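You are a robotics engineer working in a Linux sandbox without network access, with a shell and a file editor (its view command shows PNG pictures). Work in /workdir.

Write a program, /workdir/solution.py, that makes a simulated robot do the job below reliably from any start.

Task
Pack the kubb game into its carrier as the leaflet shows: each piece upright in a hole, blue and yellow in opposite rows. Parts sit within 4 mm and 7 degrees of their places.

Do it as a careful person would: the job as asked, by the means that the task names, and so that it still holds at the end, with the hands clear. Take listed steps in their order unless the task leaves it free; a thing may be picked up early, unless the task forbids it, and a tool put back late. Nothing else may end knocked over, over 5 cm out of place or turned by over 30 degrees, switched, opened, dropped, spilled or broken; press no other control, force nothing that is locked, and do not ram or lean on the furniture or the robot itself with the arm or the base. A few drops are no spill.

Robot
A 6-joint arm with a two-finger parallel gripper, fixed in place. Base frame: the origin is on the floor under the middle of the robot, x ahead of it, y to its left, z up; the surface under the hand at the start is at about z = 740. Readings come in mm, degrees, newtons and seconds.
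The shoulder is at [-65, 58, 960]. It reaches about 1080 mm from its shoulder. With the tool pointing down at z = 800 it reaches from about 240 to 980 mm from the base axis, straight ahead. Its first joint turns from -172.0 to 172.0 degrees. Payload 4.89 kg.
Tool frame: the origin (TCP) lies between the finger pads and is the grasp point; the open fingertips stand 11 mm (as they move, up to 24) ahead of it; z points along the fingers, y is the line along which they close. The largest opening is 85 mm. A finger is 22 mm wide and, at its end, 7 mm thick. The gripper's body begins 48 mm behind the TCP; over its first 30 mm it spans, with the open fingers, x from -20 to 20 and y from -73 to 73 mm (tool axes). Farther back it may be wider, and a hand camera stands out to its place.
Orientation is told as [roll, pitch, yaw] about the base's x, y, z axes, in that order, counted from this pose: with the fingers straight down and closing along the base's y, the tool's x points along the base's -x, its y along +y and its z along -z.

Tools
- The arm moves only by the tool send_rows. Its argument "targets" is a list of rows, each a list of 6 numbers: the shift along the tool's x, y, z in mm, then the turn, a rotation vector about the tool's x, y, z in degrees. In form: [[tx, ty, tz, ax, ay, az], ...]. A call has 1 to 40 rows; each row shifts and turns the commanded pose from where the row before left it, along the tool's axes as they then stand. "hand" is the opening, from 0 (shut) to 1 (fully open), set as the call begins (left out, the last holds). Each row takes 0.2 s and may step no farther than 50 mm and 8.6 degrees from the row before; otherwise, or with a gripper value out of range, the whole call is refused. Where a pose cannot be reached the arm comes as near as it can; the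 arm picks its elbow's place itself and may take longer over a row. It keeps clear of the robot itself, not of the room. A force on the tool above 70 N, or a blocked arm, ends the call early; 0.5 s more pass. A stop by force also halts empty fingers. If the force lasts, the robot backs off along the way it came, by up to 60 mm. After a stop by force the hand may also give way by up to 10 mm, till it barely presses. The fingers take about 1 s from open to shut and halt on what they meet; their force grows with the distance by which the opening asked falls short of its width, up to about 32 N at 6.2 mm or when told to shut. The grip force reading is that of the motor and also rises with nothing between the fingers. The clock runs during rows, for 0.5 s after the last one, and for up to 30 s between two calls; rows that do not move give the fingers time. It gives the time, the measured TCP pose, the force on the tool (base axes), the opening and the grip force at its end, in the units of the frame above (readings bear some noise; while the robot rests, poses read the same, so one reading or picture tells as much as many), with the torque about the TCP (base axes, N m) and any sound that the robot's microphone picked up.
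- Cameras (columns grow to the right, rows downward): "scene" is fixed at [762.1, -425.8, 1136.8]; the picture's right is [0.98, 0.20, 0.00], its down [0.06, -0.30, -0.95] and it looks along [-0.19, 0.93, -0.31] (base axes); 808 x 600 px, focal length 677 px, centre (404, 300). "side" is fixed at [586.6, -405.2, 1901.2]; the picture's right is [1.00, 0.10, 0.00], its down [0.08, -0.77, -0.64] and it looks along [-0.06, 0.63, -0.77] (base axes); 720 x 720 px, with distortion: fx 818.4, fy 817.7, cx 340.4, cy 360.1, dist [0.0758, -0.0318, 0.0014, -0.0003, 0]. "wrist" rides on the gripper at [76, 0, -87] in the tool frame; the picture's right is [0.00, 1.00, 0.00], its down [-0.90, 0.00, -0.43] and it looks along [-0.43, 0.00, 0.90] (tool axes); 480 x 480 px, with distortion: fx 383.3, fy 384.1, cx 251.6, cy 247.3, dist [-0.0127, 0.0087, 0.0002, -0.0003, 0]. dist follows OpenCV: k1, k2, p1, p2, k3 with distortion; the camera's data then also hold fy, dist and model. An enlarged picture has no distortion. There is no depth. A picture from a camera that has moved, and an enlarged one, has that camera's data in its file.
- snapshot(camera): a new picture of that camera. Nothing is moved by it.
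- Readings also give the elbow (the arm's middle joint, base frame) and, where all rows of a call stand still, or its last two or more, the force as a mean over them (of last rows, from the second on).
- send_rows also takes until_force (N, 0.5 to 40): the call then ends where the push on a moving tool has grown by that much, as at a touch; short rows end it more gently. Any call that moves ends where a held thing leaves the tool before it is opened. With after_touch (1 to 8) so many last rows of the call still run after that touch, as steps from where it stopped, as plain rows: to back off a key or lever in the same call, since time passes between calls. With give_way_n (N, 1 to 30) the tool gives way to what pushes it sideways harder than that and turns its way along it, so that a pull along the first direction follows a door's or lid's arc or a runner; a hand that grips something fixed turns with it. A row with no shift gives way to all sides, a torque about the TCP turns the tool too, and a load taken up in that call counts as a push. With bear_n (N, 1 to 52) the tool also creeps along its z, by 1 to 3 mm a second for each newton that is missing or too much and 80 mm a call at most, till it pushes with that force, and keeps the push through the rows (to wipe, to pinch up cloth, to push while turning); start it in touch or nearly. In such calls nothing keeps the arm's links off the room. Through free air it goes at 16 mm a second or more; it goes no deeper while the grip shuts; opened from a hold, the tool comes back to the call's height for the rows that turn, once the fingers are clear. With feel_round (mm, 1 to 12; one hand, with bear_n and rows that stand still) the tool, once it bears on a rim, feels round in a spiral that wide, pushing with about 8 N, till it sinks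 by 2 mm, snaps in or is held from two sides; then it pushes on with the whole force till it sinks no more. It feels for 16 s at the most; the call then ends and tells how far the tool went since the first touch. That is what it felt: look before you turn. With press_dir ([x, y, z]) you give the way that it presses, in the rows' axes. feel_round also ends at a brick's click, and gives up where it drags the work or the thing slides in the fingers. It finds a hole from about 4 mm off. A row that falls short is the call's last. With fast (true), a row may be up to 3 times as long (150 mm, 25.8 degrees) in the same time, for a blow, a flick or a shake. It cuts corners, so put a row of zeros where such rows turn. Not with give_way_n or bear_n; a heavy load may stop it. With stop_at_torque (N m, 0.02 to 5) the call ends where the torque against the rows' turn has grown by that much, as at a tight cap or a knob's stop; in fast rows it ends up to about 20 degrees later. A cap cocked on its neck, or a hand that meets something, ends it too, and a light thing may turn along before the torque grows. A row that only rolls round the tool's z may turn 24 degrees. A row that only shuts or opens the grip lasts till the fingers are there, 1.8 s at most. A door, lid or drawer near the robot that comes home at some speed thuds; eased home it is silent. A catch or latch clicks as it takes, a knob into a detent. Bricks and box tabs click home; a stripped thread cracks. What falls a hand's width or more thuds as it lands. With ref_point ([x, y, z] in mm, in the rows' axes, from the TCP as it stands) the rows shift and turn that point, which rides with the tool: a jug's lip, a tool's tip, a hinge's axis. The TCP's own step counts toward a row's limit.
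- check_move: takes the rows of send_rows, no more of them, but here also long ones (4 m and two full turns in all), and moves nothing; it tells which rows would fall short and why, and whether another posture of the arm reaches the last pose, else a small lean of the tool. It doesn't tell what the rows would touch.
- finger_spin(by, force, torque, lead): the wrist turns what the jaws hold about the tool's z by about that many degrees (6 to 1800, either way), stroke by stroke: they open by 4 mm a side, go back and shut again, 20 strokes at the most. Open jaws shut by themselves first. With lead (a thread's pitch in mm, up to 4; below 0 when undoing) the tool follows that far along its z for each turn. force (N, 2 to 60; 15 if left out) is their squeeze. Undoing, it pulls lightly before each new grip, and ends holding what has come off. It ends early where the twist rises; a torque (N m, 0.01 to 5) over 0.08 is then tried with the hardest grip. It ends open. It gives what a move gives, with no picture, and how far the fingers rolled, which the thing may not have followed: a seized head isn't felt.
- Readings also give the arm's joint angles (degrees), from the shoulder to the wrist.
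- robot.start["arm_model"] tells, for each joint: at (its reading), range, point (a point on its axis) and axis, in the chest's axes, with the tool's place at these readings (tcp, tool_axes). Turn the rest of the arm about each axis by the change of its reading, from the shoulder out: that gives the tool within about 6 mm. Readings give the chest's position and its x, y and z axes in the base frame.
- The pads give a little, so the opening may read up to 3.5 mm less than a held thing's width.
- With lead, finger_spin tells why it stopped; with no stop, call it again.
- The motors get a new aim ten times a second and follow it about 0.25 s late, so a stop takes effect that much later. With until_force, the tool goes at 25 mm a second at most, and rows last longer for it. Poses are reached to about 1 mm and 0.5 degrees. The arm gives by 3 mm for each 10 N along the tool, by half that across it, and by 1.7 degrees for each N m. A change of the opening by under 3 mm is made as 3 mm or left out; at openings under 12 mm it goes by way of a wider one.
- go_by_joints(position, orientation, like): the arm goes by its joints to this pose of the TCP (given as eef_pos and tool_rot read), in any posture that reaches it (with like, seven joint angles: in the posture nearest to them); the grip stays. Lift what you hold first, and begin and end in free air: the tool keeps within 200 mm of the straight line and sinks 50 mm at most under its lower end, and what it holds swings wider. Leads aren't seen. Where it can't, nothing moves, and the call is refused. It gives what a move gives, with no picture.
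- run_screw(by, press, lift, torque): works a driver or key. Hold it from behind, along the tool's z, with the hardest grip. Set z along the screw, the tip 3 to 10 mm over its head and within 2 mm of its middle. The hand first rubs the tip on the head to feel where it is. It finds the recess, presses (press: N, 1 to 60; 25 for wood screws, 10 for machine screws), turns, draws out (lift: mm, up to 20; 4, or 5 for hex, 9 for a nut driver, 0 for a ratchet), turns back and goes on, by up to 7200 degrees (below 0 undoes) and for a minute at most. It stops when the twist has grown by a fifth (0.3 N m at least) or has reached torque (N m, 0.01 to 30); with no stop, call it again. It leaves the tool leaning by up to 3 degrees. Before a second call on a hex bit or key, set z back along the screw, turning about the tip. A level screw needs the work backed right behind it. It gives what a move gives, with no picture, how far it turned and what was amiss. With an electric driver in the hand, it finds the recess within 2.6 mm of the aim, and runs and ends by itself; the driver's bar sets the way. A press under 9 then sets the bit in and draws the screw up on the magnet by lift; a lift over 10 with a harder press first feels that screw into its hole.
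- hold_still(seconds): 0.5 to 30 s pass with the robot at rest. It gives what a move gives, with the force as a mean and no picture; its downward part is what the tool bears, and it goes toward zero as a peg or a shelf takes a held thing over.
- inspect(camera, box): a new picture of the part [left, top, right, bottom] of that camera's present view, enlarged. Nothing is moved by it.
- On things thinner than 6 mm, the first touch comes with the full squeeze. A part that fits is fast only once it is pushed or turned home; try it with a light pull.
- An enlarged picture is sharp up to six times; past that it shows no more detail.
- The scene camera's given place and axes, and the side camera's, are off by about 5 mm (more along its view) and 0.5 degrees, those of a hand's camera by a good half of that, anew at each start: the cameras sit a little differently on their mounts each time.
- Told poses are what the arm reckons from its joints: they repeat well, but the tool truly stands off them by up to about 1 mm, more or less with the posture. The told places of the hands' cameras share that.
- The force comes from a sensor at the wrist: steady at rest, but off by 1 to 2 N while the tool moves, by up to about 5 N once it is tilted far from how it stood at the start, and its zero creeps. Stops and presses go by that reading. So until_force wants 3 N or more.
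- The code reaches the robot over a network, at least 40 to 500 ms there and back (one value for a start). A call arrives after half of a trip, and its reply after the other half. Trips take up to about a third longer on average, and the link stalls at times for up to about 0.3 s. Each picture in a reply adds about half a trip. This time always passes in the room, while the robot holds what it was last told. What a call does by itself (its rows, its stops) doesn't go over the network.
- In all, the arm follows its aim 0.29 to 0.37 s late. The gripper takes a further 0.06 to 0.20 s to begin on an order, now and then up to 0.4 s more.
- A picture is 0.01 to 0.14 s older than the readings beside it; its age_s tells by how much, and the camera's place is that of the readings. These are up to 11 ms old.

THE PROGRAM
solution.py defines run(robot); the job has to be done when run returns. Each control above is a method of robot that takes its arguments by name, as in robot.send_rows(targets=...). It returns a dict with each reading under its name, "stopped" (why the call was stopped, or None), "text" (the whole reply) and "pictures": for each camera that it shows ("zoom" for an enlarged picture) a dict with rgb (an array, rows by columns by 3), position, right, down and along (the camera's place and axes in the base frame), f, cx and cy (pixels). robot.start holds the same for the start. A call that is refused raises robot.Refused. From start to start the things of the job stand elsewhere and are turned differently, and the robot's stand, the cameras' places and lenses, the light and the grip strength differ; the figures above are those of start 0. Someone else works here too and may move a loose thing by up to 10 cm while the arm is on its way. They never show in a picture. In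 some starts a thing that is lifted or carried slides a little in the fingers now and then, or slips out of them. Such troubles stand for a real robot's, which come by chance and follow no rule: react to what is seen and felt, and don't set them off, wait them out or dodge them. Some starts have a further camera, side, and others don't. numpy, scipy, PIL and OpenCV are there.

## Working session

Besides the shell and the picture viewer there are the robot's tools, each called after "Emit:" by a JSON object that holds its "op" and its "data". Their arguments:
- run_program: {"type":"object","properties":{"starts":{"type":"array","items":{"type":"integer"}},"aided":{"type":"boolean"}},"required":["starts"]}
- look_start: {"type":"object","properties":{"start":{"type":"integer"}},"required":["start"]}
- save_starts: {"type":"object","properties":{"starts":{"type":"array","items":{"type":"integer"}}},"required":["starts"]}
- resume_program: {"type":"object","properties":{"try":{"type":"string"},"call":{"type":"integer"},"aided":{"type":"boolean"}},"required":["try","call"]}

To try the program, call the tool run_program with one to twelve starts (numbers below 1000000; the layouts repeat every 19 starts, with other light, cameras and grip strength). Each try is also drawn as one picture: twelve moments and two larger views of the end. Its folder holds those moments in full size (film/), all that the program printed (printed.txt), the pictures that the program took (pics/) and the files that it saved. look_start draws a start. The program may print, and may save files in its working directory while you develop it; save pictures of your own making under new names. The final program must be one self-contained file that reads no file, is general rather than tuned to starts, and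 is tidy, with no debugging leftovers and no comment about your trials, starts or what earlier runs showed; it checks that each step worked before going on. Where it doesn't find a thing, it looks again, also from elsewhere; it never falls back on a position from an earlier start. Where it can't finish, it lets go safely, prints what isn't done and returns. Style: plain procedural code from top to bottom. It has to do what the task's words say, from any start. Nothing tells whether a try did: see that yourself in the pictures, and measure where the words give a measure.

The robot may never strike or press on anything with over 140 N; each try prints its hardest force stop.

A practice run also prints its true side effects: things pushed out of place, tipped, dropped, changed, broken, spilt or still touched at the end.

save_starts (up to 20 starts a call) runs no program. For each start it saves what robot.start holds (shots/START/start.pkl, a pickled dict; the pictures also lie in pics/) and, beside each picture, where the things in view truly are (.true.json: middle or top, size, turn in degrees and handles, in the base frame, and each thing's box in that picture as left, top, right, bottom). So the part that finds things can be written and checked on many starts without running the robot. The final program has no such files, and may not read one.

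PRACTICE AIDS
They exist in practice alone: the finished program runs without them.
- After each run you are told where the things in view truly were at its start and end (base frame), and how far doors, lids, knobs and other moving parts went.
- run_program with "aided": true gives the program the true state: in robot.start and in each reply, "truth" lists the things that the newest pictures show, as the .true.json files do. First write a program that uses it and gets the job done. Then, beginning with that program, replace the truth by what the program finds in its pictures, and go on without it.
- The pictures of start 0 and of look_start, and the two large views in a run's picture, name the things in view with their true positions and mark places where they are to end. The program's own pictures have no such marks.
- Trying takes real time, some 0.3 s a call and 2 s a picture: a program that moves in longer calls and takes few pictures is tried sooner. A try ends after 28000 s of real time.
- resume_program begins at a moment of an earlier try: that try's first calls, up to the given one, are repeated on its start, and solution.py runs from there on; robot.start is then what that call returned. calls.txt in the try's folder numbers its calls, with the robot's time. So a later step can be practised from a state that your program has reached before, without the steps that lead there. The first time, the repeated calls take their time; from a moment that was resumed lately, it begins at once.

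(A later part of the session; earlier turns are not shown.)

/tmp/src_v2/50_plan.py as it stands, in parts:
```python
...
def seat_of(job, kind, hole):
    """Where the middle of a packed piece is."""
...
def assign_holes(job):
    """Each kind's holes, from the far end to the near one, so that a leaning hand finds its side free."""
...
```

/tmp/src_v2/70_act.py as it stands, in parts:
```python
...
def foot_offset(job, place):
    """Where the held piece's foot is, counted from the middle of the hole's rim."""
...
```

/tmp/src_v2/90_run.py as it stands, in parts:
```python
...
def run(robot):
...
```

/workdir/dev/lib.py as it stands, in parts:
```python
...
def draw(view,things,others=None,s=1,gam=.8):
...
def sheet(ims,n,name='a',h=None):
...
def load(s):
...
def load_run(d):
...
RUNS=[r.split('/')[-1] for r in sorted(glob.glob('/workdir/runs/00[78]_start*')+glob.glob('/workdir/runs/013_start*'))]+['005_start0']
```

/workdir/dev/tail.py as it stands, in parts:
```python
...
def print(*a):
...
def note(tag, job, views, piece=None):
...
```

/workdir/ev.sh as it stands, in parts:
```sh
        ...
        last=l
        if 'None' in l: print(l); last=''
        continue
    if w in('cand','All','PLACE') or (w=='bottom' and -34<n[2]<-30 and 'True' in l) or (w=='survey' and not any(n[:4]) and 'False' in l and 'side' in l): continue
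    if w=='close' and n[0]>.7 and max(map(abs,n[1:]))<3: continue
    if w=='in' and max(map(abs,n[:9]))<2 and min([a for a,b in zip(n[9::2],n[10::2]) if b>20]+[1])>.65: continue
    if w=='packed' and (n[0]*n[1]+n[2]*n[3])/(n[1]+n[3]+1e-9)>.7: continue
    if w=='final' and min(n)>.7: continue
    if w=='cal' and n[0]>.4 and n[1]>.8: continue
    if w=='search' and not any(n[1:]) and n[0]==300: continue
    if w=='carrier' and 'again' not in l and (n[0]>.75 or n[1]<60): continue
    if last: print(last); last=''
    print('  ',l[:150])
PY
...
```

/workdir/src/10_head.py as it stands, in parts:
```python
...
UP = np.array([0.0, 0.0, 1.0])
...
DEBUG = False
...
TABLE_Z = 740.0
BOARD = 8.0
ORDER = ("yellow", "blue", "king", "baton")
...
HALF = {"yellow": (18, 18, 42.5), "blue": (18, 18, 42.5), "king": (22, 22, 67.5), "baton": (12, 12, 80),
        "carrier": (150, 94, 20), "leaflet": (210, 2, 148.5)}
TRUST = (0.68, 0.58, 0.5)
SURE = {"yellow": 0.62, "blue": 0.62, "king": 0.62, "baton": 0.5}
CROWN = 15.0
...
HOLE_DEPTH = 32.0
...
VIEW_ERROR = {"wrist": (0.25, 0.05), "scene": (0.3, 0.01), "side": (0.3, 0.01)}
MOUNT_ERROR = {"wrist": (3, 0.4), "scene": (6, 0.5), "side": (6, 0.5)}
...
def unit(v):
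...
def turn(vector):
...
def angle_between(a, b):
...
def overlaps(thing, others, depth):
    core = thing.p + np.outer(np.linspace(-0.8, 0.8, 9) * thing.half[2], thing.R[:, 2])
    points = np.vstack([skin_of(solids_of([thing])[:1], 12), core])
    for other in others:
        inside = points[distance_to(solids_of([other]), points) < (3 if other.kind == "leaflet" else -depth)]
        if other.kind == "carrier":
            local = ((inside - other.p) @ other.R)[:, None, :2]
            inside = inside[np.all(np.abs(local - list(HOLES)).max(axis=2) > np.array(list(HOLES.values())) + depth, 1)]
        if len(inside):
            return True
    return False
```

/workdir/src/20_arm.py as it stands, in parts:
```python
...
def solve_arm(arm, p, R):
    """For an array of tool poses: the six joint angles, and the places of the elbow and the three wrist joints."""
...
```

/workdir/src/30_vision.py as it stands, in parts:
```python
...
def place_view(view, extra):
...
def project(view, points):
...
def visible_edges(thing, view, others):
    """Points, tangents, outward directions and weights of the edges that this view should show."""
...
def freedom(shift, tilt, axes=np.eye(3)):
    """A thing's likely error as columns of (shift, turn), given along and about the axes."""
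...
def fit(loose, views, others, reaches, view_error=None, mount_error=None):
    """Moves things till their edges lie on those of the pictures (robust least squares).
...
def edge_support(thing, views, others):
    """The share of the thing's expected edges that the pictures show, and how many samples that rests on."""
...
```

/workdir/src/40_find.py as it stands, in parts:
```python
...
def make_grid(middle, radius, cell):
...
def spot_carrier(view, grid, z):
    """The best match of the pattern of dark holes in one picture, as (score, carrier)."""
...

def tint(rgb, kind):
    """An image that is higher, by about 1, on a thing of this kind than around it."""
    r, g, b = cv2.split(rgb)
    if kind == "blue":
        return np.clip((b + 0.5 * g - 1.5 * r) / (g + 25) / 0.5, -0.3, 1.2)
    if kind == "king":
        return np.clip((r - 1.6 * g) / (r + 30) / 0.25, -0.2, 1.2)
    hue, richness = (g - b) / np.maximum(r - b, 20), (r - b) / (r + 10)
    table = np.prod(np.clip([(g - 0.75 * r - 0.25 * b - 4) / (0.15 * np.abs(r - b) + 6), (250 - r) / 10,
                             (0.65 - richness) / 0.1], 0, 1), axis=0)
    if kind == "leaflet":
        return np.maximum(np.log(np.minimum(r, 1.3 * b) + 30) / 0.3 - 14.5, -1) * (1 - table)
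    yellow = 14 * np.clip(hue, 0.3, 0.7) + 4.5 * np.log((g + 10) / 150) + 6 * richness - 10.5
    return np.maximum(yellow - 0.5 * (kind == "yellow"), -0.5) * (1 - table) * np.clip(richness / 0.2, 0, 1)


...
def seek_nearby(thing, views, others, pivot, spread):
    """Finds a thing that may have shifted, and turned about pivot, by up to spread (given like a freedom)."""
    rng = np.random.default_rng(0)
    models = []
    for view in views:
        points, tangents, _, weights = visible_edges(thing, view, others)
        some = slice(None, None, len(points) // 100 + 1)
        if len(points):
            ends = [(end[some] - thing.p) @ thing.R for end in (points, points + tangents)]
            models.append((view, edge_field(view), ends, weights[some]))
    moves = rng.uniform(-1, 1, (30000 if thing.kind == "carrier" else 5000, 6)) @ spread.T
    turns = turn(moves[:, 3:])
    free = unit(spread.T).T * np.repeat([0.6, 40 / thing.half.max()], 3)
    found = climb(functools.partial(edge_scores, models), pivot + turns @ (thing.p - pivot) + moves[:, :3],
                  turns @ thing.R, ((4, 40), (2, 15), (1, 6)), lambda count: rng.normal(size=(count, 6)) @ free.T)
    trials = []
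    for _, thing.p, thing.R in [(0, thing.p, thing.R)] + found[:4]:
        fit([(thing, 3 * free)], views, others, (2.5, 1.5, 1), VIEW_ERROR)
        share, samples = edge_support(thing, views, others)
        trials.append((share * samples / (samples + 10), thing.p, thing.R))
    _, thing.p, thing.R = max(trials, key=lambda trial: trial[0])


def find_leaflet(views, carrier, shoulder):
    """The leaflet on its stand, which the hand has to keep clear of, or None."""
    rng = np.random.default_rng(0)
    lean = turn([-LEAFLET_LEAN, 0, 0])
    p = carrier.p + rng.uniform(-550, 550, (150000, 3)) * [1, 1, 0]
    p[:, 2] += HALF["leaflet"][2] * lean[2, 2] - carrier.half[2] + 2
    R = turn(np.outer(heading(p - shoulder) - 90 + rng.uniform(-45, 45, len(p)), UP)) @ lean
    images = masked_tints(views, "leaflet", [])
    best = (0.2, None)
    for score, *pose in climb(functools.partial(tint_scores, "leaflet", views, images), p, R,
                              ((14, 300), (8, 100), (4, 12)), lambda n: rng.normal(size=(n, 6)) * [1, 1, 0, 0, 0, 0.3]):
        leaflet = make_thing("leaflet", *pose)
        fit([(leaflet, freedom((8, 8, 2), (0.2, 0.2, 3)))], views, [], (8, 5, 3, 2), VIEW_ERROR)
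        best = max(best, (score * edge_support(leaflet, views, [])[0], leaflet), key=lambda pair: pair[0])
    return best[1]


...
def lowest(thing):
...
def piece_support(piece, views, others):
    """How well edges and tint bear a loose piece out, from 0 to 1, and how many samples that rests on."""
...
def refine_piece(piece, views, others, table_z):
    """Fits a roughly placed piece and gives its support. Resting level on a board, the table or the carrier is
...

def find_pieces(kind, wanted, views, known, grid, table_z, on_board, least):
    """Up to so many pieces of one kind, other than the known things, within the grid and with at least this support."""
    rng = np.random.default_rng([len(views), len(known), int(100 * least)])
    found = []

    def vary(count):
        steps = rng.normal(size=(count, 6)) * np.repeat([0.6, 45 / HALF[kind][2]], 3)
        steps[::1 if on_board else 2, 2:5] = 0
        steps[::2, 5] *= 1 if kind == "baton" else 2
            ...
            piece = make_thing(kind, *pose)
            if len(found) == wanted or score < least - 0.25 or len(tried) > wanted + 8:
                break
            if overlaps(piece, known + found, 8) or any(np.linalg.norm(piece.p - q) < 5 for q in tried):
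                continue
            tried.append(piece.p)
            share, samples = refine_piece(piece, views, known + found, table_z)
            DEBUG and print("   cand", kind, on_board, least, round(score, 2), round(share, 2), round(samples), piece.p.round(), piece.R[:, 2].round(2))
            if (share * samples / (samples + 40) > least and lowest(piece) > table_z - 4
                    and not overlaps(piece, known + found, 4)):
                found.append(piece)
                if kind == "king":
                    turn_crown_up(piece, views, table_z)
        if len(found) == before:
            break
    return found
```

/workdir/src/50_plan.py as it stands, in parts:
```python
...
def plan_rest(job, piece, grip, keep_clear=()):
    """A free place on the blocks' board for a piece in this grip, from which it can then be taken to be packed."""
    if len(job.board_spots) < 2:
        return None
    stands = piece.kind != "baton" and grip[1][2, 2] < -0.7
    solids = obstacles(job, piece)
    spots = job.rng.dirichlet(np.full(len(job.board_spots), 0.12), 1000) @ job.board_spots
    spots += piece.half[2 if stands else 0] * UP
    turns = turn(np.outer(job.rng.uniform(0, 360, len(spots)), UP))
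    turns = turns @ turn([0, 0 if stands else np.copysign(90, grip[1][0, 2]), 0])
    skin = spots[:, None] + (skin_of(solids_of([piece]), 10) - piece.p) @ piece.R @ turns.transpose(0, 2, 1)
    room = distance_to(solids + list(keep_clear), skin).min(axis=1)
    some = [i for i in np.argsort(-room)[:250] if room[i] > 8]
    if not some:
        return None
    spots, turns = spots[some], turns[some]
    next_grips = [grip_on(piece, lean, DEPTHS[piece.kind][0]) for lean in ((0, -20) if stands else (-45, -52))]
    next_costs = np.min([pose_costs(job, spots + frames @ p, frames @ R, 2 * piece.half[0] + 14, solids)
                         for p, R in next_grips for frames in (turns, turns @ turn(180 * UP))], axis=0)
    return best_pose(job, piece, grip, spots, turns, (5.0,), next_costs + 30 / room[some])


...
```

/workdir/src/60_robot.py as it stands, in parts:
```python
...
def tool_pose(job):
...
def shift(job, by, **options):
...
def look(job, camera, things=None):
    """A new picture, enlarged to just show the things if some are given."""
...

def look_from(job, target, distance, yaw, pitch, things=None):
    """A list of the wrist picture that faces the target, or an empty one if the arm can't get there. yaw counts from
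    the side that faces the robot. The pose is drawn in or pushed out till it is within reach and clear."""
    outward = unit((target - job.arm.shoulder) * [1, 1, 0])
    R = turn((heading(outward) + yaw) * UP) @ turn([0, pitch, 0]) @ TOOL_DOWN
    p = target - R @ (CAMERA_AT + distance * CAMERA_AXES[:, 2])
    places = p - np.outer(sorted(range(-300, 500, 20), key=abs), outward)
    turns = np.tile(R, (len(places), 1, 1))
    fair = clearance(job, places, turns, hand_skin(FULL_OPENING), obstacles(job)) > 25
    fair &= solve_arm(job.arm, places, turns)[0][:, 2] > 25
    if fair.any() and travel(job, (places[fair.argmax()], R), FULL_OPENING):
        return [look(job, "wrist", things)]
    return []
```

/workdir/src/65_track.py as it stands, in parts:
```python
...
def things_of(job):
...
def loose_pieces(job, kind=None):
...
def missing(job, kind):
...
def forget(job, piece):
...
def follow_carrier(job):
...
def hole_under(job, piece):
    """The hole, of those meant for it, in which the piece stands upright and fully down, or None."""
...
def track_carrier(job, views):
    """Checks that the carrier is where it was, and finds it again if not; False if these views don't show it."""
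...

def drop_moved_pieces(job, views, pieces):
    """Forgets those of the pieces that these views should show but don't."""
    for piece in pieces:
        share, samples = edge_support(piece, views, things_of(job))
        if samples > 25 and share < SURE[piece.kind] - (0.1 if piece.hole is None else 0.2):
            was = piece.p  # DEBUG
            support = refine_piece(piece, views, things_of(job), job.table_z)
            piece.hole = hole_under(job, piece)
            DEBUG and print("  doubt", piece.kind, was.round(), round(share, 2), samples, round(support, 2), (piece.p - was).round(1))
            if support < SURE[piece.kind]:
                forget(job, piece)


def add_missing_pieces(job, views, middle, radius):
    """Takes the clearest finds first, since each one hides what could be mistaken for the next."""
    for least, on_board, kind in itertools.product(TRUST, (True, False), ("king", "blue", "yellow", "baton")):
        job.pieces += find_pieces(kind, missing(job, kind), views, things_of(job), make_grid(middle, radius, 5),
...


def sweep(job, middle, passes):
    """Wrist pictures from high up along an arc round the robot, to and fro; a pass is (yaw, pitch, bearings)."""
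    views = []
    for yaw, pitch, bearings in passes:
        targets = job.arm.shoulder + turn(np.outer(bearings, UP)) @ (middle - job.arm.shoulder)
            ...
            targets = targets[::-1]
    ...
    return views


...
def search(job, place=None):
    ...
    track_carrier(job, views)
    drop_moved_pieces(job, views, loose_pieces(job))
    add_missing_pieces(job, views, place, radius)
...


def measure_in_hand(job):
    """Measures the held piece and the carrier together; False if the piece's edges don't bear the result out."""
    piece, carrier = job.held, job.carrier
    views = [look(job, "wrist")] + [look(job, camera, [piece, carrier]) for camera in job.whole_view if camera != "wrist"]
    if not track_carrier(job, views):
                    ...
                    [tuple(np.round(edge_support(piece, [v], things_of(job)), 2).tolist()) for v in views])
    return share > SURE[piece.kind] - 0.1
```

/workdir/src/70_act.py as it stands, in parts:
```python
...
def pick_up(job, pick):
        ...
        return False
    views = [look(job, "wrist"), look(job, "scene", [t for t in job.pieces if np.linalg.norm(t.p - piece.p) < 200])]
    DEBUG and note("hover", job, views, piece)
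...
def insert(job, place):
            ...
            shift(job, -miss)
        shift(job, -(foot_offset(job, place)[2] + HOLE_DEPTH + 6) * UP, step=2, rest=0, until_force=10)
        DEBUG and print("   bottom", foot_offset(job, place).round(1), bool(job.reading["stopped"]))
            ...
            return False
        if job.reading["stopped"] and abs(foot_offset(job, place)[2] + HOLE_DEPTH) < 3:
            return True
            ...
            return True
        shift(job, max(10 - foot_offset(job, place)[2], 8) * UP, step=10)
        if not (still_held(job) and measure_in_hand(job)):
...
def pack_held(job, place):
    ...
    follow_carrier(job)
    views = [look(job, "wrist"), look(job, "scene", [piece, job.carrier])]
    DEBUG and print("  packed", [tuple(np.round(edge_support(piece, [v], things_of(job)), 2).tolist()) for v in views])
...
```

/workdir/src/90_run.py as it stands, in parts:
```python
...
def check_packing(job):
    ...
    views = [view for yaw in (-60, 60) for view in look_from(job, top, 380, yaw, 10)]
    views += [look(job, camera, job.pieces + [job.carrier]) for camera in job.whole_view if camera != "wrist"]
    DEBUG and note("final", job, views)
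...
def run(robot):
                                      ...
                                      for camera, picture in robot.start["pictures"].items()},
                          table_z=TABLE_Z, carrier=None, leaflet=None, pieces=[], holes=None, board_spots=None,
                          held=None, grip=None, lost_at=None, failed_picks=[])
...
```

View /workdir/pics/a.jpg

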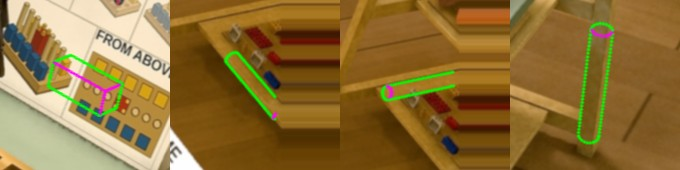

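```bash
cd /workdir && cat > dev/ed.py <<'EOF'
def sub(f,a,b):
    f='/workdir/src/'+f; s=open(f).read(); assert s.count(a)==1,(f,a,s.count(a)); open(f,'w').write(s.replace(a,b))
def between(f,a,b,new):
    f='/workdir/src/'+f; s=open(f).read(); i=s.index(a); j=s.index(b,i) if b else len(s); open(f,'w').write(s[:i]+new+s[j:])
EOF
python - <<'EOF'
exec(open('/workdir/dev/ed.py').read())
sub('40_find.py','''            if (share * samples / (samples + 40) > least and lowest(piece) > table_z - 4
                    and not overlaps(piece, known + found, 4)):''','''            if share * samples / (samples + 40) > least and is_possible(piece, views, known + found, table_z):''')
sub('40_find.py','''def find_pieces(''','''def is_possible(piece, views, others, table_z):
    """True if two pictures or more show the piece, and it rests on something without cutting into it."""
    height = lowest(piece) - table_z
    return (sum(len(visible_edges(piece, view, others)[0]) > 15 for view in views) > 1 and height > -4
            and (height < BOARD + 5 or overlaps(piece, others, -5)) and not overlaps(piece, others, 4))


def find_pieces(''')
sub('10_head.py','TRUST = (0.68, 0.58, 0.5)','TRUST = (0.66, 0.56, 0.47)')
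EOF
cat > dev/t24.py <<'EOF'
# hover replay
exec(open('/workdir/dev/lib.py').read())
from multiprocessing import Pool
import copy
def work(run):
    N,view=load_run(run); known,_=pickle.load(open(f'/workdir/runs/{run}/cands.pkl','rb')); out=[]; gone=[]; rng=np.random.default_rng(0)
    for tag,call,d,vs,piece,M in N:
        if tag!='hover': continue
        job=SimpleNamespace(**d); V=[view(c,M) for c in vs]
        there=[t for t in known[2:] if not any(t is g for g in gone)]
        O=known[:2]+there+[t for t in job.pieces if t.hole is not None]
        for t in known[2:]:
            if not any(t is x for x in there) and min(np.linalg.norm(t.p-x.p) for x in job.pieces)<40: continue
            a,n=piece_support(t,V,O)
            if n>25: out.append(('there' if any(t is x for x in there) else 'gone',t.kind,a,n,run[9:],call))
        t=min(there,key=lambda t:np.linalg.norm(t.p-piece.p),default=None)
        if t is not None and np.linalg.norm(t.p-piece.p)<12:
            gone.append(t); c=copy.deepcopy(t); c.p=c.p+rng.normal(size=3)*[1,1,0]; O=[x for x in O if x is not t]
            if c.kind=='baton' and 'seek' in sys.argv: seek_nearby(c,V,O,c.p,freedom((0,0,40),(0,0,0),c.R))
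            a,n=refine_piece(c,V,O,job.table_z); out.append(('target',t.kind,a,n,run[9:],call)); out.append(('err',t.kind,np.linalg.norm(c.p-t.p),n,run[9:],call))
    return out
D=sum(Pool(2).map(work,RUNS[:9],1),[])
for w in('there','gone','target','err'):
    for k in ORDER:
        r=sorted([d for d in D if d[0]==w and d[1]==k],key=lambda d:d[2]*(1 if w[0]=='t' else -1))
        print(w,k,len(r),f'{r[len(r)//2][2]:.2f} |',*[f'{d[2]:.2f}/{d[3]:.0f}@{d[4]}.{d[5]}' for d in r[:5]])
EOF
export OMP_NUM_THREADS=1; python dev/t24.py seek
```

```text
there yellow 146 0.82 | 0.45/104@25.129 0.50/174@35.242 0.56/60@35.34 0.57/90@37.34 0.59/142@28.34
there blue 393 0.94 | 0.61/95@27.34 0.68/155@27.180 0.69/77@27.157 0.70/77@27.135 0.71/41@28.78
there king 16 0.92 | 0.79/166@27.293 0.83/152@25.287 0.86/180@28.269 0.89/171@34.340 0.89/176@2.358
there baton 225 0.85 | 0.51/49@1.473 0.59/109@28.269 0.61/122@27.293 0.61/93@25.303 0.62/64@25.336
gone yellow 287 0.04 | 0.30/32@27.124 0.24/31@34.195 0.23/31@35.364 0.21/58@4.141 0.20/37@35.226
gone blue 108 0.04 | 0.22/37@35.410 0.19/37@35.387 0.17/74@27.248 0.16/54@27.180 0.14/49@34.273
gone king 25 0.04 | 0.22/32@25.405 0.14/147@25.303 0.08/67@34.407 0.07/63@2.496 0.06/43@34.429
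gone baton 106 0.04 | 0.28/111@37.309 0.25/46@34.385 0.20/76@25.359 0.20/50@2.473 0.18/84@25.428
target yellow 45 0.88 | 0.68/170@25.34 0.70/104@37.57 0.73/122@28.56 0.75/132@25.151 0.76/159@4.93
target blue 45 0.97 | 0.76/155@27.180 0.85/148@28.100 0.89/169@34.251 0.89/143@4.165 0.90/158@28.224
target king 8 0.90 | 0.83/152@25.287 0.86/178@28.269 0.89/171@34.340 0.89/176@2.358 0.90/179@1.356
target baton 54 0.86 | 0.68/161@25.359 0.74/147@27.316 0.74/161@1.576 0.74/134@1.496 0.74/161@25.336
err yellow 45 0.46 | 1.70/137@28.134 1.33/150@28.78 1.21/141@28.34 1.17/122@28.56 1.15/150@28.111
err blue 45 0.43 | 1.20/148@28.100 1.16/158@28.224 0.94/131@27.270 0.90/121@27.248 0.90/155@27.180
err king 8 0.45 | 1.01/166@27.293 0.56/176@2.358 0.53/171@34.340 0.47/177@37.260 0.45/179@1.356
err baton 54 0.72 | 2.98/83@28.354 1.69/161@27.330 1.66/161@27.413 1.62/78@28.306 1.45/161@27.493
```

```bash
cd /workdir && python - <<'EOF'
exec(open('/workdir/dev/ed.py').read())
between('10_head.py','SURE = {','CROWN =','SURE = 0.5\n')
between('40_find.py','''    trials = []
    for _, thing.p, thing.R in [(0''','def find_leaflet','''    start, trials = thing.p, []
    for _, thing.p, thing.R in [(0, thing.p, thing.R)] + found[:4]:
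        fit([(thing, 3 * free)], views, others, (2.5, 1.5, 1), VIEW_ERROR)
        share, samples = edge_support(thing, views, others)
        doubt = 0.004 * min(np.linalg.norm(thing.p - start), 25)
        trials.append((share * samples / (samples + 10) - doubt, thing.p, thing.R))
    _, thing.p, thing.R = max(trials, key=lambda trial: trial[0])


''')
F='65_track.py'
between(F,'def drop_moved_pieces','def add_missing','''def drop_moved_pieces(job, views):
    """Forgets the loose pieces that these views should show but don't."""
    for piece in loose_pieces(job):
        share, samples = piece_support(piece, views, things_of(job))
        if samples > 25 and share < SURE:
            DEBUG and print("  doubt", piece.kind, piece.p.round(), round(share, 2), round(samples))
            if share < SURE / 2 or refine_piece(piece, views, things_of(job), job.table_z)[0] < SURE:
                forget(job, piece)


def check_packed(job, views, pieces):
    """Forgets those of the packed pieces that these views don't show standing in their holes."""
    if not track_carrier(job, views):
        return
    for piece in pieces:
        fit([(piece, freedom((1, 1, 1), (1.5, 1.5, 1.5)))], views, things_of(job), (3, 2, 1.5), VIEW_ERROR)
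        share, samples = edge_support(piece, views, things_of(job))
        DEBUG and print("  packed", round(share, 2), round(samples), np.linalg.norm(piece.p - seat_of(job, piece.kind, piece.hole)).round(1), angle_between(piece.R[:, 2], UP).round(1))
        if samples > 25 and (share < SURE or hole_under(job, piece) is None):
            forget(job, piece)
    follow_carrier(job)


''')
between(F,'def sweep','def measure_in_hand','''def sweep(job, middle, yaw, pitch, bearings, stretch=1.0):
    """Wrist pictures from high up along an arc round the robot, begun at its nearer end."""
    spoke = (middle - job.arm.shoulder) * [stretch, stretch, 1]
    targets = job.arm.shoulder + turn(np.outer(bearings, UP)) @ spoke
    if np.linalg.norm(targets[[0, -1]] - tool_pose(job)[0], axis=1).argmin():
        targets = targets[::-1]
    return [view for target in targets for view in look_from(job, target, 480, yaw, pitch)]


def calibrate_fixed_camera(job, views):
    """Corrects a fixed camera's mount on the carrier; False if its pictures don't agree with the carrier then."""
    top = job.carrier.p + job.carrier.half[2] * UP
    seen = find_carrier(views, make_grid(top, 260, 2), top[2])
    if seen is not None:
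        right, down = (project(views[0], np.r_[seen.p[:2], top[2]]) - project(views[0], top)) / views[0].f
        views[0].mount[3:5] = np.degrees([down, -right])
    for view in views:
        place_view(view, np.zeros(6))
    fit([(job.carrier, np.zeros((6, 6)))], views, things_of(job), (4, 3, 3, 2, 1.5), None, MOUNT_ERROR)
    DEBUG and print("  cal", views[0].camera, seen is not None, np.round(edge_support(job.carrier, views, things_of(job)), 2))
    return edge_support(job.carrier, views, things_of(job))[0] > SURE


def survey(job):
    """Finds the carrier, the leaflet and the pieces, and on them the cameras' true mounts; False with no carrier."""
    top = TABLE_Z + 2 * HALF["carrier"][2]
    everywhere = make_grid(job.arm.shoulder, 1100, 4)
    shift(job, max(TABLE_Z + 360 - tool_pose(job)[0][2], 0) * UP)
    carrier = find_carrier(look_fixed(job), everywhere, top)
    if carrier is None:
        ahead = job.arm.shoulder + 750 * unit((tool_pose(job)[0] - job.arm.shoulder) * [1, 1, 0])
        carrier = find_carrier(sweep(job, np.r_[ahead[:2], top], 0, 10, range(-80, 81, 20)), everywhere, top)
    if carrier is None:
        return False
    views = sweep(job, carrier.p, -120, 25, range(-38, 39, 19))
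    views += sweep(job, carrier.p, -30, 12, range(-36, 37, 18), 1.12)
    fixed = look_fixed(job, [carrier])
    job.leaflet = find_leaflet(views + look_fixed(job), carrier, job.arm.shoulder)
    job.carrier = carrier = find_carrier(views, make_grid(carrier.p, 300, 3), top) or carrier
    close = [view for yaw, pitch in ((-110, 5), (0, -15), (110, 5)) for view in look_from(job, carrier.p, 350, yaw, pitch)]
    views += close
    free = freedom((10, 10, 3), (0.05, 0.05, 3))
    fit([(carrier, free)], close, [], (10, 8, 6, 4, 3, 2), VIEW_ERROR, MOUNT_ERROR)
    fit([(carrier, free)], views, [], (3, 2, 1.5, 1), VIEW_ERROR, MOUNT_ERROR)
    for pair in zip(fixed, look_fixed(job, [carrier])):
        if not calibrate_fixed_camera(job, pair):
            job.fixed_cameras.remove(pair[0].camera)
    job.table_z = lowest(carrier)
    add_missing_pieces(job, views + look_fixed(job), carrier.p, 750)
    views += look_fixed(job, [carrier]) + look_fixed(job, things_of(job))
    fit([(thing, freedom((3, 3, 0.3), (0.05, 0.05, 3))) for thing in [carrier] + job.pieces], views, things_of(job),
        (4, 3, 2, 1.5, 1, 1), VIEW_ERROR, MOUNT_ERROR)
    job.table_z = lowest(carrier)
    job.holes = assign_holes(job)
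    job.board_spots = [np.r_[t.p[:2], job.table_z + BOARD] for t in job.pieces
                       if t.kind in ("yellow", "blue") and abs(lowest(t) - job.table_z - BOARD) < 2]
    return True


def search(job, place=None):
    """Looks from several sides round the place, or over the whole table; True if no piece is missing after that."""
    views = look_fixed(job)
    if place is None:
        place, radius = job.carrier.p, 750
        for stretch in (0.9, 1.12):
            views += sweep(job, place, job.rng.uniform(-140, 140), 20, range(-48, 49, 16), stretch)
    else:
        radius = 300
        yaws = np.array([-100, 0, 100]) * np.copysign(1, solve_arm(job.arm, *tool_pose(job))[0][5])
        views += [view for yaw in yaws + job.rng.uniform(-25, 25) for view in look_from(job, place, 400, yaw, 10)]
    views += look_fixed(job, things_of(job))
    DEBUG and note("search", job, views, (place, radius))
    track_carrier(job, views)
    drop_moved_pieces(job, views)
    add_missing_pieces(job, views, place, radius)
    for piece in loose_pieces(job):
        piece.hole = hole_under(job, piece)
    job.lost_at = None
    DEBUG and print("search", radius, [missing(job, kind) for kind in ORDER])
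    return not any(missing(job, kind) for kind in ORDER)


''')
sub(F,'    views = look_fixed(job)\n    if place','    views = []\n    if place')
sub(F,'''[look(job, camera, [piece, carrier]) for camera in job.whole_view if camera != "wrist"]''','look_fixed(job, [piece, carrier])')
sub(F,'return share > SURE[piece.kind] - 0.1','return share > SURE')
sub('60_robot.py','''def look_from(''','''def look_fixed(job, things=None):
    return [look(job, camera, things) for camera in job.fixed_cameras]


def look_from(''')
sub('40_find.py','''def tint(rgb''','''def find_carrier(views, grid, z):
    """The carrier as the clearest of the views shows it, or None."""
    return max([(0.35, None)] + [spot_carrier(view, grid, z) for view in views], key=lambda spotted: spotted[0])[1]


def tint(rgb''')
sub('50_plan.py','''    spots = job.rng.dirichlet(np.full(len(job.board_spots), 0.12), 1000) @ job.board_spots
''','''    spots = job.rng.dirichlet(np.full(len(job.board_spots), 0.12), 1000) @ job.board_spots
    spots += 5 * unit(spots.mean(axis=0) - spots)
''')
F='70_act.py'
sub(F,'''[look(job, "wrist"), look(job, "scene", [t for t in job.pieces if np.linalg.norm(t.p - piece.p) < 200])]''','''[look(job, "wrist")] + look_fixed(job, [t for t in job.pieces if np.linalg.norm(t.p - piece.p) < 200])''')
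sub(F,'drop_moved_pieces(job, views, loose_pieces(job))','drop_moved_pieces(job, views)')
sub(F,'support = refine_piece(piece, views, things_of(job), job.table_z)','support, _ = refine_piece(piece, views, things_of(job), job.table_z)')
sub(F,'support < SURE[piece.kind]','support < SURE')
sub(F,'HOLE_DEPTH + 6) * UP','HOLE_DEPTH + 14) * UP')
between(F,'        if job.reading["stopped"] and abs(','        shift(job, max(10','''        if job.reading["stopped"] and foot_offset(job, place)[2] < -HOLE_DEPTH / 2:
            return True
''')
between(F,'''    views = [look(job, "wrist"), look(job, "scene", [piece, job.carrier])]''','    return True','''    check_packed(job, [look(job, "wrist")] + look_fixed(job, [piece, job.carrier]), [piece])
''')
F='90_run.py'
between(F,'''    views += [look(job, camera, job.pieces''','def run','''    packed = [piece for piece in job.pieces if piece.hole is not None]
    check_packed(job, views + look_fixed(job, packed + [job.carrier]), packed)


''')
sub(F,'''                          table_z=TABLE_Z,''','''                          fixed_cameras=[camera for camera in robot.start["pictures"] if camera != "wrist"],
                          table_z=TABLE_Z,''')
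s=open('/workdir/ev.sh').read()
s=s.replace("(n[0]*n[1]+n[2]*n[3])/(n[1]+n[3]+1e-9)>.7","n[0]>.7 and n[2]<2.5 and n[3]<3").replace("w=='cal' and n[0]>.4 and n[1]>.8","w=='cal' and n[0]>.75 and 'True' in l")
s=s.replace("max(map(abs,n[:9]))<2 and","max(map(abs,n[:6]))<7 and max(map(abs,n[6:9]))<1.5 and").replace("-34<n[2]<-30","-36<n[2]<-30")
s=s.replace("    if last: print(last); last=''\n","    if w=='FAILED' and prev=='!!': continue\n    prev=w\n    if 'left the tool' in l: print(last[:40],'SLIP',l.split()[0],l.split()[5]); last=''; continue\n    if last: print(last); last=''\n").replace("last=''\nfor","last=prev=''\nfor")
s=s.replace("        if 'None' in l: print(l); last=''\n","")
open('/workdir/ev.sh','w').write(s)
EOF
sh mk.sh; cp -r src /tmp/src_v3
```

```text
(no output)
```

Emit:
{"op": "run_program", "data": {"starts": [35,34,101,166,108,134]}}

```text
start 35: the program ran to its end; ended at 1012 s after 540 calls; force stops 0; side effects: none; picture: runs/014_start35/film.png
truly, at the start (base frame, mm): kubb carrier middle [519.0, 606.0, 760.0], turned -127.0 degrees; kubb block middle [201.0, 704.0, 766.0], turned 134.0 degrees; kubb block middle [199.0, 902.0, 790.0], turned 127.0 degrees; kubb block middle [345.0, 832.0, 790.0], turned -54.0 degrees; kubb block middle [119.0, 796.0, 790.0], turned -51.0 degrees; kubb block middle [296.0, 711.0, 790.0], turned -31.0 degrees; kubb block middle [281.0, 900.0, 790.0], turned 52.0 degrees; kubb block middle [392.0, 875.0, 766.0], turned 134.0 degrees; kubb block middle [167.0, 839.0, 766.0], turned 134.0 degrees; kubb block middle [297.0, 789.0, 766.0], turned 134.0 degrees; kubb block middle [276.0, 989.0, 790.0], turned 150.0 degrees; throwing baton middle [651.0, 274.0, 760.0], turned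 -139.0 degrees; throwing baton middle [691.0, 309.0, 760.0], turned -139.0 degrees; throwing baton middle [730.0, 343.0, 760.0], turned -139.0 degrees; throwing baton middle [769.0, 377.0, 760.0], turned -139.0 degrees; throwing baton middle [809.0, 411.0, 760.0], turned -139.0 degrees
truly, at the end (base frame, mm): 
calls 540 cpu 221 [540] All pieces stand in their holes.

start 34: the program ran to its end; ended at 896 s after 486 calls; force stops 0; side effects: none; picture: runs/014_start34/film.png
truly, at the start (base frame, mm): kubb carrier middle [379.0, 592.0, 760.0], turned 131.0 degrees; kubb block middle [102.0, 672.0, 766.0], turned -34.0 degrees; kubb block middle [116.0, 830.0, 790.0], turned 63.0 degrees; kubb block middle [199.0, 839.0, 790.0], turned 15.0 degrees; kubb block middle [14.0, 759.0, 790.0], turned -48.0 degrees; kubb block middle [147.0, 717.0, 790.0], turned -45.0 degrees; kubb block middle [98.0, 914.0, 790.0], turned -117.0 degrees; kubb block middle [283.0, 853.0, 766.0], turned -34.0 degrees; kubb block middle [59.0, 805.0, 766.0], turned -34.0 degrees; kubb block middle [192.0, 762.0, 766.0], turned -34.0 degrees; kubb block middle [166.0, 967.0, 790.0], turned -83.0 degrees; throwing baton middle [518.0, 246.0, 760.0], turned -139.0 degrees; throwing baton middle [557.0, 280.0, 760.0], turned -139.0 degrees; throwing baton middle [597.0, 314.0, 760.0], turned -139.0 degrees; throwing baton middle [636.0, 348.0, 760.0], turned -139.0 degrees; throwing baton middle [676.0, 381.0, 760.0], turned -139.0 degrees
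truly, at the end (base frame, mm): kubb carrier middle [380.0, 592.0, 760.0], turned 131.0 degrees; kubb block middle [402.0, 468.0, 790.0], turned 131.0 degrees; kubb block middle [295.0, 591.0, 790.0], turned 131.0 degrees; kubb block middle [331.0, 550.0, 790.0], turned 131.0 degrees; kubb block middle [261.0, 632.0, 790.0], turned -50.0 degrees; kubb block middle [366.0, 509.0, 790.0], turned -50.0 degrees; kubb block middle [358.0, 715.0, 790.0], turned -139.0 degrees; kubb block middle [464.0, 592.0, 790.0], turned 131.0 degrees; kubb block middle [499.0, 551.0, 790.0], turned 130.0 degrees; kubb block middle [428.0, 634.0, 790.0], turned 131.0 degrees; kubb block middle [393.0, 674.0, 790.0], turned -50.0 degrees; throwing baton middle [297.0, 687.0, 828.0], turned 41.0 degrees; throwing baton middle [323.0, 659.0, 828.0], turned 161.0 degrees; throwing baton middle [347.0, 630.0, 828.0], turned 131.0 degrees; throwing baton middle [412.0, 553.0, 828.0], turned 147.0 degrees; throwing baton middle [437.0, 524.0, 828.0], turned 160.0 degrees
calls 486 cpu 127 [486] All pieces stand in their holes.

start 101: the program ran to its end; ended at 776 s after 491 calls; force stops 0; side effects: none; picture: runs/014_start101/film.png
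truly, at the start (base frame, mm): kubb carrier middle [560.0, 541.0, 760.0], turned -121.0 degrees; kubb block middle [247.0, 643.0, 766.0], turned 109.0 degrees; kubb block middle [277.0, 819.0, 790.0], turned -63.0 degrees; kubb block middle [421.0, 728.0, 790.0], turned -55.0 degrees; kubb block middle [174.0, 743.0, 790.0], turned -57.0 degrees; kubb block middle [284.0, 690.0, 790.0], turned -92.0 degrees; kubb block middle [388.0, 778.0, 790.0], turned -7.0 degrees; kubb block middle [454.0, 795.0, 766.0], turned 109.0 degrees; kubb block middle [226.0, 781.0, 766.0], turned 109.0 degrees; kubb block middle [351.0, 719.0, 766.0], turned 109.0 degrees; kubb block middle [331.0, 919.0, 790.0], turned -44.0 degrees; throwing baton middle [713.0, 164.0, 760.0], turned -137.0 degrees; throwing baton middle [751.0, 200.0, 760.0], turned -137.0 degrees; throwing baton middle [789.0, 235.0, 760.0], turned -137.0 degrees; throwing baton middle [827.0, 270.0, 760.0], turned -137.0 degrees; throwing baton middle [866.0, 305.0, 760.0], turned -137.0 degrees
truly, at the end (base frame, mm): 
calls 491 cpu 134 [491] All pieces stand in their holes.

start 166: the program ran to its end; ended at 792 s after 502 calls; force stops 0; side effects: none; picture: runs/014_start166/film.png
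truly, at the start (base frame, mm): kubb carrier middle [597.0, 484.0, 760.0], turned -119.0 degrees; kubb block middle [312.0, 598.0, 766.0], turned -5.0 degrees; kubb block middle [317.0, 776.0, 790.0], turned -55.0 degrees; kubb block middle [439.0, 758.0, 790.0], turned 117.0 degrees; kubb block middle [173.0, 704.0, 790.0], turned 59.0 degrees; kubb block middle [397.0, 603.0, 790.0], turned 165.0 degrees; kubb block middle [363.0, 820.0, 790.0], turned -43.0 degrees; kubb block middle [495.0, 776.0, 766.0], turned -5.0 degrees; kubb block middle [271.0, 731.0, 766.0], turned -5.0 degrees; kubb block middle [404.0, 687.0, 766.0], turned -5.0 degrees; kubb block middle [415.0, 857.0, 790.0], turned -70.0 degrees; throwing baton middle [754.0, 163.0, 760.0], turned -133.0 degrees; throwing baton middle [790.0, 201.0, 760.0], turned -133.0 degrees; throwing baton middle [825.0, 239.0, 760.0], turned -133.0 degrees; throwing baton middle [861.0, 277.0, 760.0], turned -133.0 degrees; throwing baton middle [897.0, 314.0, 760.0], turned -133.0 degrees
truly, at the end (base frame, mm): kubb carrier middle [597.0, 484.0, 760.0], turned -119.0 degrees; kubb block middle [489.0, 422.0, 790.0], turned 61.0 degrees; kubb block middle [541.0, 516.0, 790.0], turned -29.0 degrees; kubb block middle [515.0, 469.0, 790.0], turned 150.0 degrees; kubb block middle [594.0, 610.0, 790.0], turned -29.0 degrees; kubb block middle [568.0, 563.0, 790.0], turned 150.0 degrees; kubb block middle [707.0, 547.0, 790.0], turned -119.0 degrees; kubb block middle [653.0, 452.0, 790.0], turned 61.0 degrees; kubb block middle [626.0, 406.0, 790.0], turned 61.0 degrees; kubb block middle [600.0, 359.0, 790.0], turned 61.0 degrees; kubb block middle [679.0, 500.0, 790.0], turned -120.0 degrees; throwing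 baton middle [658.0, 594.0, 828.0], turned 17.0 degrees; throwing baton middle [640.0, 561.0, 828.0], turned 45.0 degrees; throwing baton middle [621.0, 527.0, 828.0], turned 61.0 degrees; throwing baton middle [554.0, 408.0, 828.0], turned 45.0 degrees; throwing baton middle [535.0, 375.0, 828.0], turned 46.0 degrees
calls 502 cpu 149 [502] All pieces stand in their holes.

start 108: the program ran to its end; ended at 820 s after 505 calls; force stops 0; side effects: none; picture: runs/014_start108/film.png
truly, at the start (base frame, mm): kubb carrier middle [514.0, 643.0, 760.0], turned -51.0 degrees; kubb block middle [181.0, 719.0, 766.0], turned 73.0 degrees; kubb block middle [261.0, 717.0, 790.0], turned -38.0 degrees; kubb block middle [214.0, 886.0, 790.0], turned -56.0 degrees; kubb block middle [113.0, 805.0, 790.0], turned -98.0 degrees; kubb block middle [206.0, 786.0, 790.0], turned 5.0 degrees; kubb block middle [354.0, 745.0, 780.0], turned 35.0 degrees; kubb block middle [372.0, 889.0, 766.0], turned 73.0 degrees; kubb block middle [146.0, 854.0, 766.0], turned 73.0 degrees; kubb block middle [276.0, 804.0, 766.0], turned 73.0 degrees; kubb block middle [225.0, 972.0, 790.0], turned 116.0 degrees; throwing baton middle [639.0, 257.0, 760.0], turned -137.0 degrees; throwing baton middle [677.0, 292.0, 760.0], turned -137.0 degrees; throwing baton middle [715.0, 328.0, 760.0], turned -137.0 degrees; throwing baton middle [753.0, 363.0, 760.0], turned -137.0 degrees; throwing baton middle [791.0, 399.0, 760.0], turned -137.0 degrees
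truly, at the end (base frame, mm): kubb carrier middle [514.0, 644.0, 760.0], turned -51.0 degrees; kubb block middle [532.0, 519.0, 790.0], turned 129.0 degrees; kubb block middle [464.0, 603.0, 790.0], turned 39.0 degrees; kubb block middle [498.0, 562.0, 790.0], turned 39.0 degrees; kubb block middle [430.0, 645.0, 790.0], turned -52.0 degrees; kubb block middle [397.0, 688.0, 790.0], turned -52.0 degrees; kubb block middle [497.0, 768.0, 790.0], turned 129.0 degrees; kubb block middle [564.0, 683.0, 790.0], turned 129.0 degrees; kubb block middle [631.0, 599.0, 790.0], turned 129.0 degrees; kubb block middle [598.0, 641.0, 790.0], turned 129.0 degrees; kubb block middle [530.0, 726.0, 790.0], turned 129.0 degrees; throwing baton middle [434.0, 741.0, 828.0], turned 24.0 degrees; throwing baton middle [459.0, 712.0, 828.0], turned 144.0 degrees; throwing baton middle [483.0, 682.0, 828.0], turned 129.0 degrees; throwing baton middle [569.0, 575.0, 828.0], turned 144.0 degrees; throwing baton middle [593.0, 545.0, 828.0], turned 144.0 degrees
calls 505 cpu 135 [505] All pieces stand in their holes.

start 134: the program ran to its end; ended at 1036 s after 503 calls; force stops 0; side effects: none; picture: runs/014_start134/film.png
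truly, at the start (base frame, mm): kubb carrier middle [543.0, 465.0, 760.0], turned -122.0 degrees; kubb block middle [290.0, 552.0, 766.0], turned -80.0 degrees; kubb block middle [265.0, 791.0, 790.0], turned 143.0 degrees; kubb block middle [454.0, 661.0, 790.0], turned -101.0 degrees; kubb block middle [159.0, 651.0, 790.0], turned 151.0 degrees; kubb block middle [344.0, 583.0, 790.0], turned -175.0 degrees; kubb block middle [319.0, 779.0, 790.0], turned -37.0 degrees; kubb block middle [455.0, 748.0, 766.0], turned -80.0 degrees; kubb block middle [237.0, 681.0, 766.0], turned -80.0 degrees; kubb block middle [373.0, 650.0, 766.0], turned -80.0 degrees; kubb block middle [361.0, 828.0, 790.0], turned -25.0 degrees; throwing baton middle [747.0, 120.0, 760.0], turned -140.0 degrees; throwing baton middle [787.0, 154.0, 760.0], turned -140.0 degrees; throwing baton middle [827.0, 187.0, 760.0], turned -140.0 degrees; throwing baton middle [866.0, 221.0, 760.0], turned -140.0 degrees; throwing baton middle [906.0, 254.0, 760.0], turned -140.0 degrees
truly, at the end (base frame, mm): kubb carrier middle [543.0, 465.0, 760.0], turned -122.0 degrees; kubb block middle [431.0, 408.0, 790.0], turned 58.0 degrees; kubb block middle [460.0, 454.0, 790.0], turned 57.0 degrees; kubb block middle [489.0, 500.0, 790.0], turned -122.0 degrees; kubb block middle [546.0, 591.0, 790.0], turned 148.0 degrees; kubb block middle [517.0, 545.0, 790.0], turned 148.0 degrees; kubb block middle [626.0, 477.0, 790.0], turned -123.0 degrees; kubb block middle [597.0, 431.0, 790.0], turned 57.0 degrees; kubb block middle [568.0, 386.0, 790.0], turned 58.0 degrees; kubb block middle [539.0, 340.0, 790.0], turned 58.0 degrees; kubb block middle [655.0, 521.0, 790.0], turned -32.0 degrees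; throwing baton middle [611.0, 572.0, 828.0], turned 12.0 degrees; throwing baton middle [590.0, 541.0, 828.0], turned 43.0 degrees; throwing baton middle [569.0, 508.0, 828.0], turned 57.0 degrees; throwing baton middle [515.0, 423.0, 828.0], turned 42.0 degrees; throwing baton middle [495.0, 391.0, 828.0], turned 42.0 degrees
calls 503 cpu 144 [503] All pieces stand in their holes.
```

```bash
cd /workdir && sh ev.sh 014
```

```text
== 014_start101
[127] yellow [350. 719. 767.] (-54, -64) 2 2 234.0
   [131] doubt yellow [350. 719. 767.] 0.07 178
   [131] FAILED None 50.0
== 014_start108
[126] yellow [276. 803. 766.] (-54, -64) 2 2 238.8
   [145] bottom [ 0.3 -0.2 -24. ] True
[150] yellow [145. 853. 766.] None 2 5 2 SLIP [159] 5:
== 014_start134
[91] yellow [373. 650. 766.] (0, -64) 2  SLIP [99] 3:
[256] blue [265. 792. 790.] (-54, 64) 1  SLIP [264] 3:
== 014_start166
[114] yellow [271. 731. 766.] (-54, -64) 3 2 218.5
   [123] FAILED None 49.9
[392] baton [826. 240. 760.] (50, 0) 3 11 620.8
   [404] new place (50, 0) 12.0
== 014_start34
== 014_start35
   [41] survey [0, 0, 0, 1] 739.6922662427069 False ['scene', 'wrist', 'side']
   [71] search 750 [0, 0, 0, 0]
[182] yellow [297. 789. 766.] (-108, 64) SLIP [190] 3:
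   [200] doubt baton [621. 726. 792.] 0.48 121
[348] king [619. 420. 815.] (0, 0) 1 1 659.8
   [352] doubt baton [621. 724. 792.] 0.34 33
   [352] FAILED None 58.0
```

```bash
cd /workdir && grep -A14 "^\[1\(19\|20\|21\)\]" runs/014_start166/texts.txt | grep "^\[\|contact_force\|stopped\|eef" | cut -c1-170; grep "^\[1\(18\|3[0-9]\)\]" runs/014_start166/log.txt | cut -c1-140; grep "cand baton" runs/014_start35/log.txt | awk '$7>0.44' | cut -c1-110 | head -24
cat > dev/t25.py <<'EOF'
exec(open('/workdir/dev/lib.py').read())
N,view=load_run(sys.argv[1]); ims=[]
for n in N:
    if str(n[1]) in sys.argv[2:]:
        job=SimpleNamespace(**n[2])
        ims+=[draw(view(c,n[5]),job.pieces,things_of(job)) for c in n[3][:5]]
sheet(ims,4,h=330)
EOF
python dev/t25.py 014_start166 118 131
```

```text
[119] send_rows 1 {}
eef_pos: [247.6, 754.1, 840.3]
contact_force: [-1.0, 0.3, 0.3]
[120] send_rows 13 {'until_force': 6}
eef_pos: [247.7, 753.9, 781.5]
contact_force: [-1.3, 0.3, 0.3]
[121] send_rows 3 {'hand': 0.0}
eef_pos: [247.7, 753.9, 781.6]
contact_force: [-1.4, 0.3, 0.6]
[122] send_rows 2 {'hand': 0.5882352941176471}
[118]   close 0.97 [-0.1  0.1 -0.1]
[131]    cand yellow True 0.66 0.86 0.94 380 [238. 672. 766.] [-0.76  0.65 -0.  ]
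[131] search 300 [0, 0, 0, 0]
[131] yellow [238. 672. 766.] (-54, -64) 2 4 245.8
[135]   close 0.96 [ 0.5 -0.2 -0. ]
[37]    cand baton True 0.66 0.84 0.78 516 [651. 275. 760.] [-0.66  0.75  0.  ]
[37]    cand baton True 0.66 0.83 0.8 496 [690. 309. 760.] [-0.66  0.76  0.  ]
[37]    cand baton True 0.66 0.76 0.72 527 [730. 344. 760.] [ 0.65 -0.76  0.  ]
[37]    cand baton True 0.66 0.71 0.65 554 [769. 378. 760.] [-0.65  0.76 -0.  ]
[37]    cand baton True 0.66 0.66 0.68 549 [808. 412. 760.] [-0.65  0.76 -0.  ]
[37]    cand baton True 0.66 0.62 0.56 543 [777. 369. 760.] [-0.65  0.76 -0.  ]
[37]    cand baton True 0.66 0.59 0.56 530 [817. 401. 760.] [ 0.65 -0.76  0.  ]
[37]    cand baton True 0.66 0.53 0.48 497 [833. 383. 760.] [-0.65  0.76 -0.  ]
[37]    cand baton True 0.66 0.51 0.46 534 [785. 360. 760.] [-0.65  0.76 -0.  ]
[37]    cand baton True 0.66 0.5 0.47 483 [839. 376. 760.] [-0.65  0.76 -0.  ]
[37]    cand baton True 0.66 0.5 0.45 492 [799. 343. 760.] [-0.65  0.76 -0.  ]
[37]    cand baton True 0.66 0.69 0.66 554 [769. 378. 760.] [ 0.65 -0.76  0.  ]
[37]    cand baton True 0.66 0.65 0.68 549 [808. 412. 760.] [-0.65  0.76 -0.  ]
[37]    cand baton True 0.66 0.6 0.56 543 [777. 369. 760.] [-0.65  0.76 -0.  ]
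[37]    cand baton True 0.66 0.59 0.55 524 [819. 399. 760.] [ 0.65 -0.76  0.  ]
[37]    cand baton True 0.66 0.58 0.52 564 [761. 387. 760.] [-0.65  0.76  0.  ]
[37]    cand baton True 0.66 0.52 0.49 498 [832. 384. 760.] [-0.65  0.76 -0.  ]
[37]    cand baton True 0.66 0.5 0.46 511 [792. 351. 760.] [ 0.65 -0.76  0.  ]
[37]    cand baton True 0.66 0.49 0.45 493 [799. 343. 760.] [ 0.65 -0.76  0.  ]
[37]    cand baton False 0.66 0.7 0.64 557 [769. 377. 760.] [-0.66  0.75 -0.  ]
[37]    cand baton False 0.66 0.64 0.67 550 [808. 412. 760.] [ 0.65 -0.76  0.  ]
[37]    cand baton False 0.66 0.58 0.56 546 [777. 369. 760.] [ 0.65 -0.76  0.  ]
[37]    cand baton False 0.66 0.52 0.46 534 [785. 360. 760.] [-0.65  0.76 -0.  ]
[37]    cand baton False 0.66 0.46 0.47 479 [710. 668. 837.] [ 0.55 -0.74  0.39]
```

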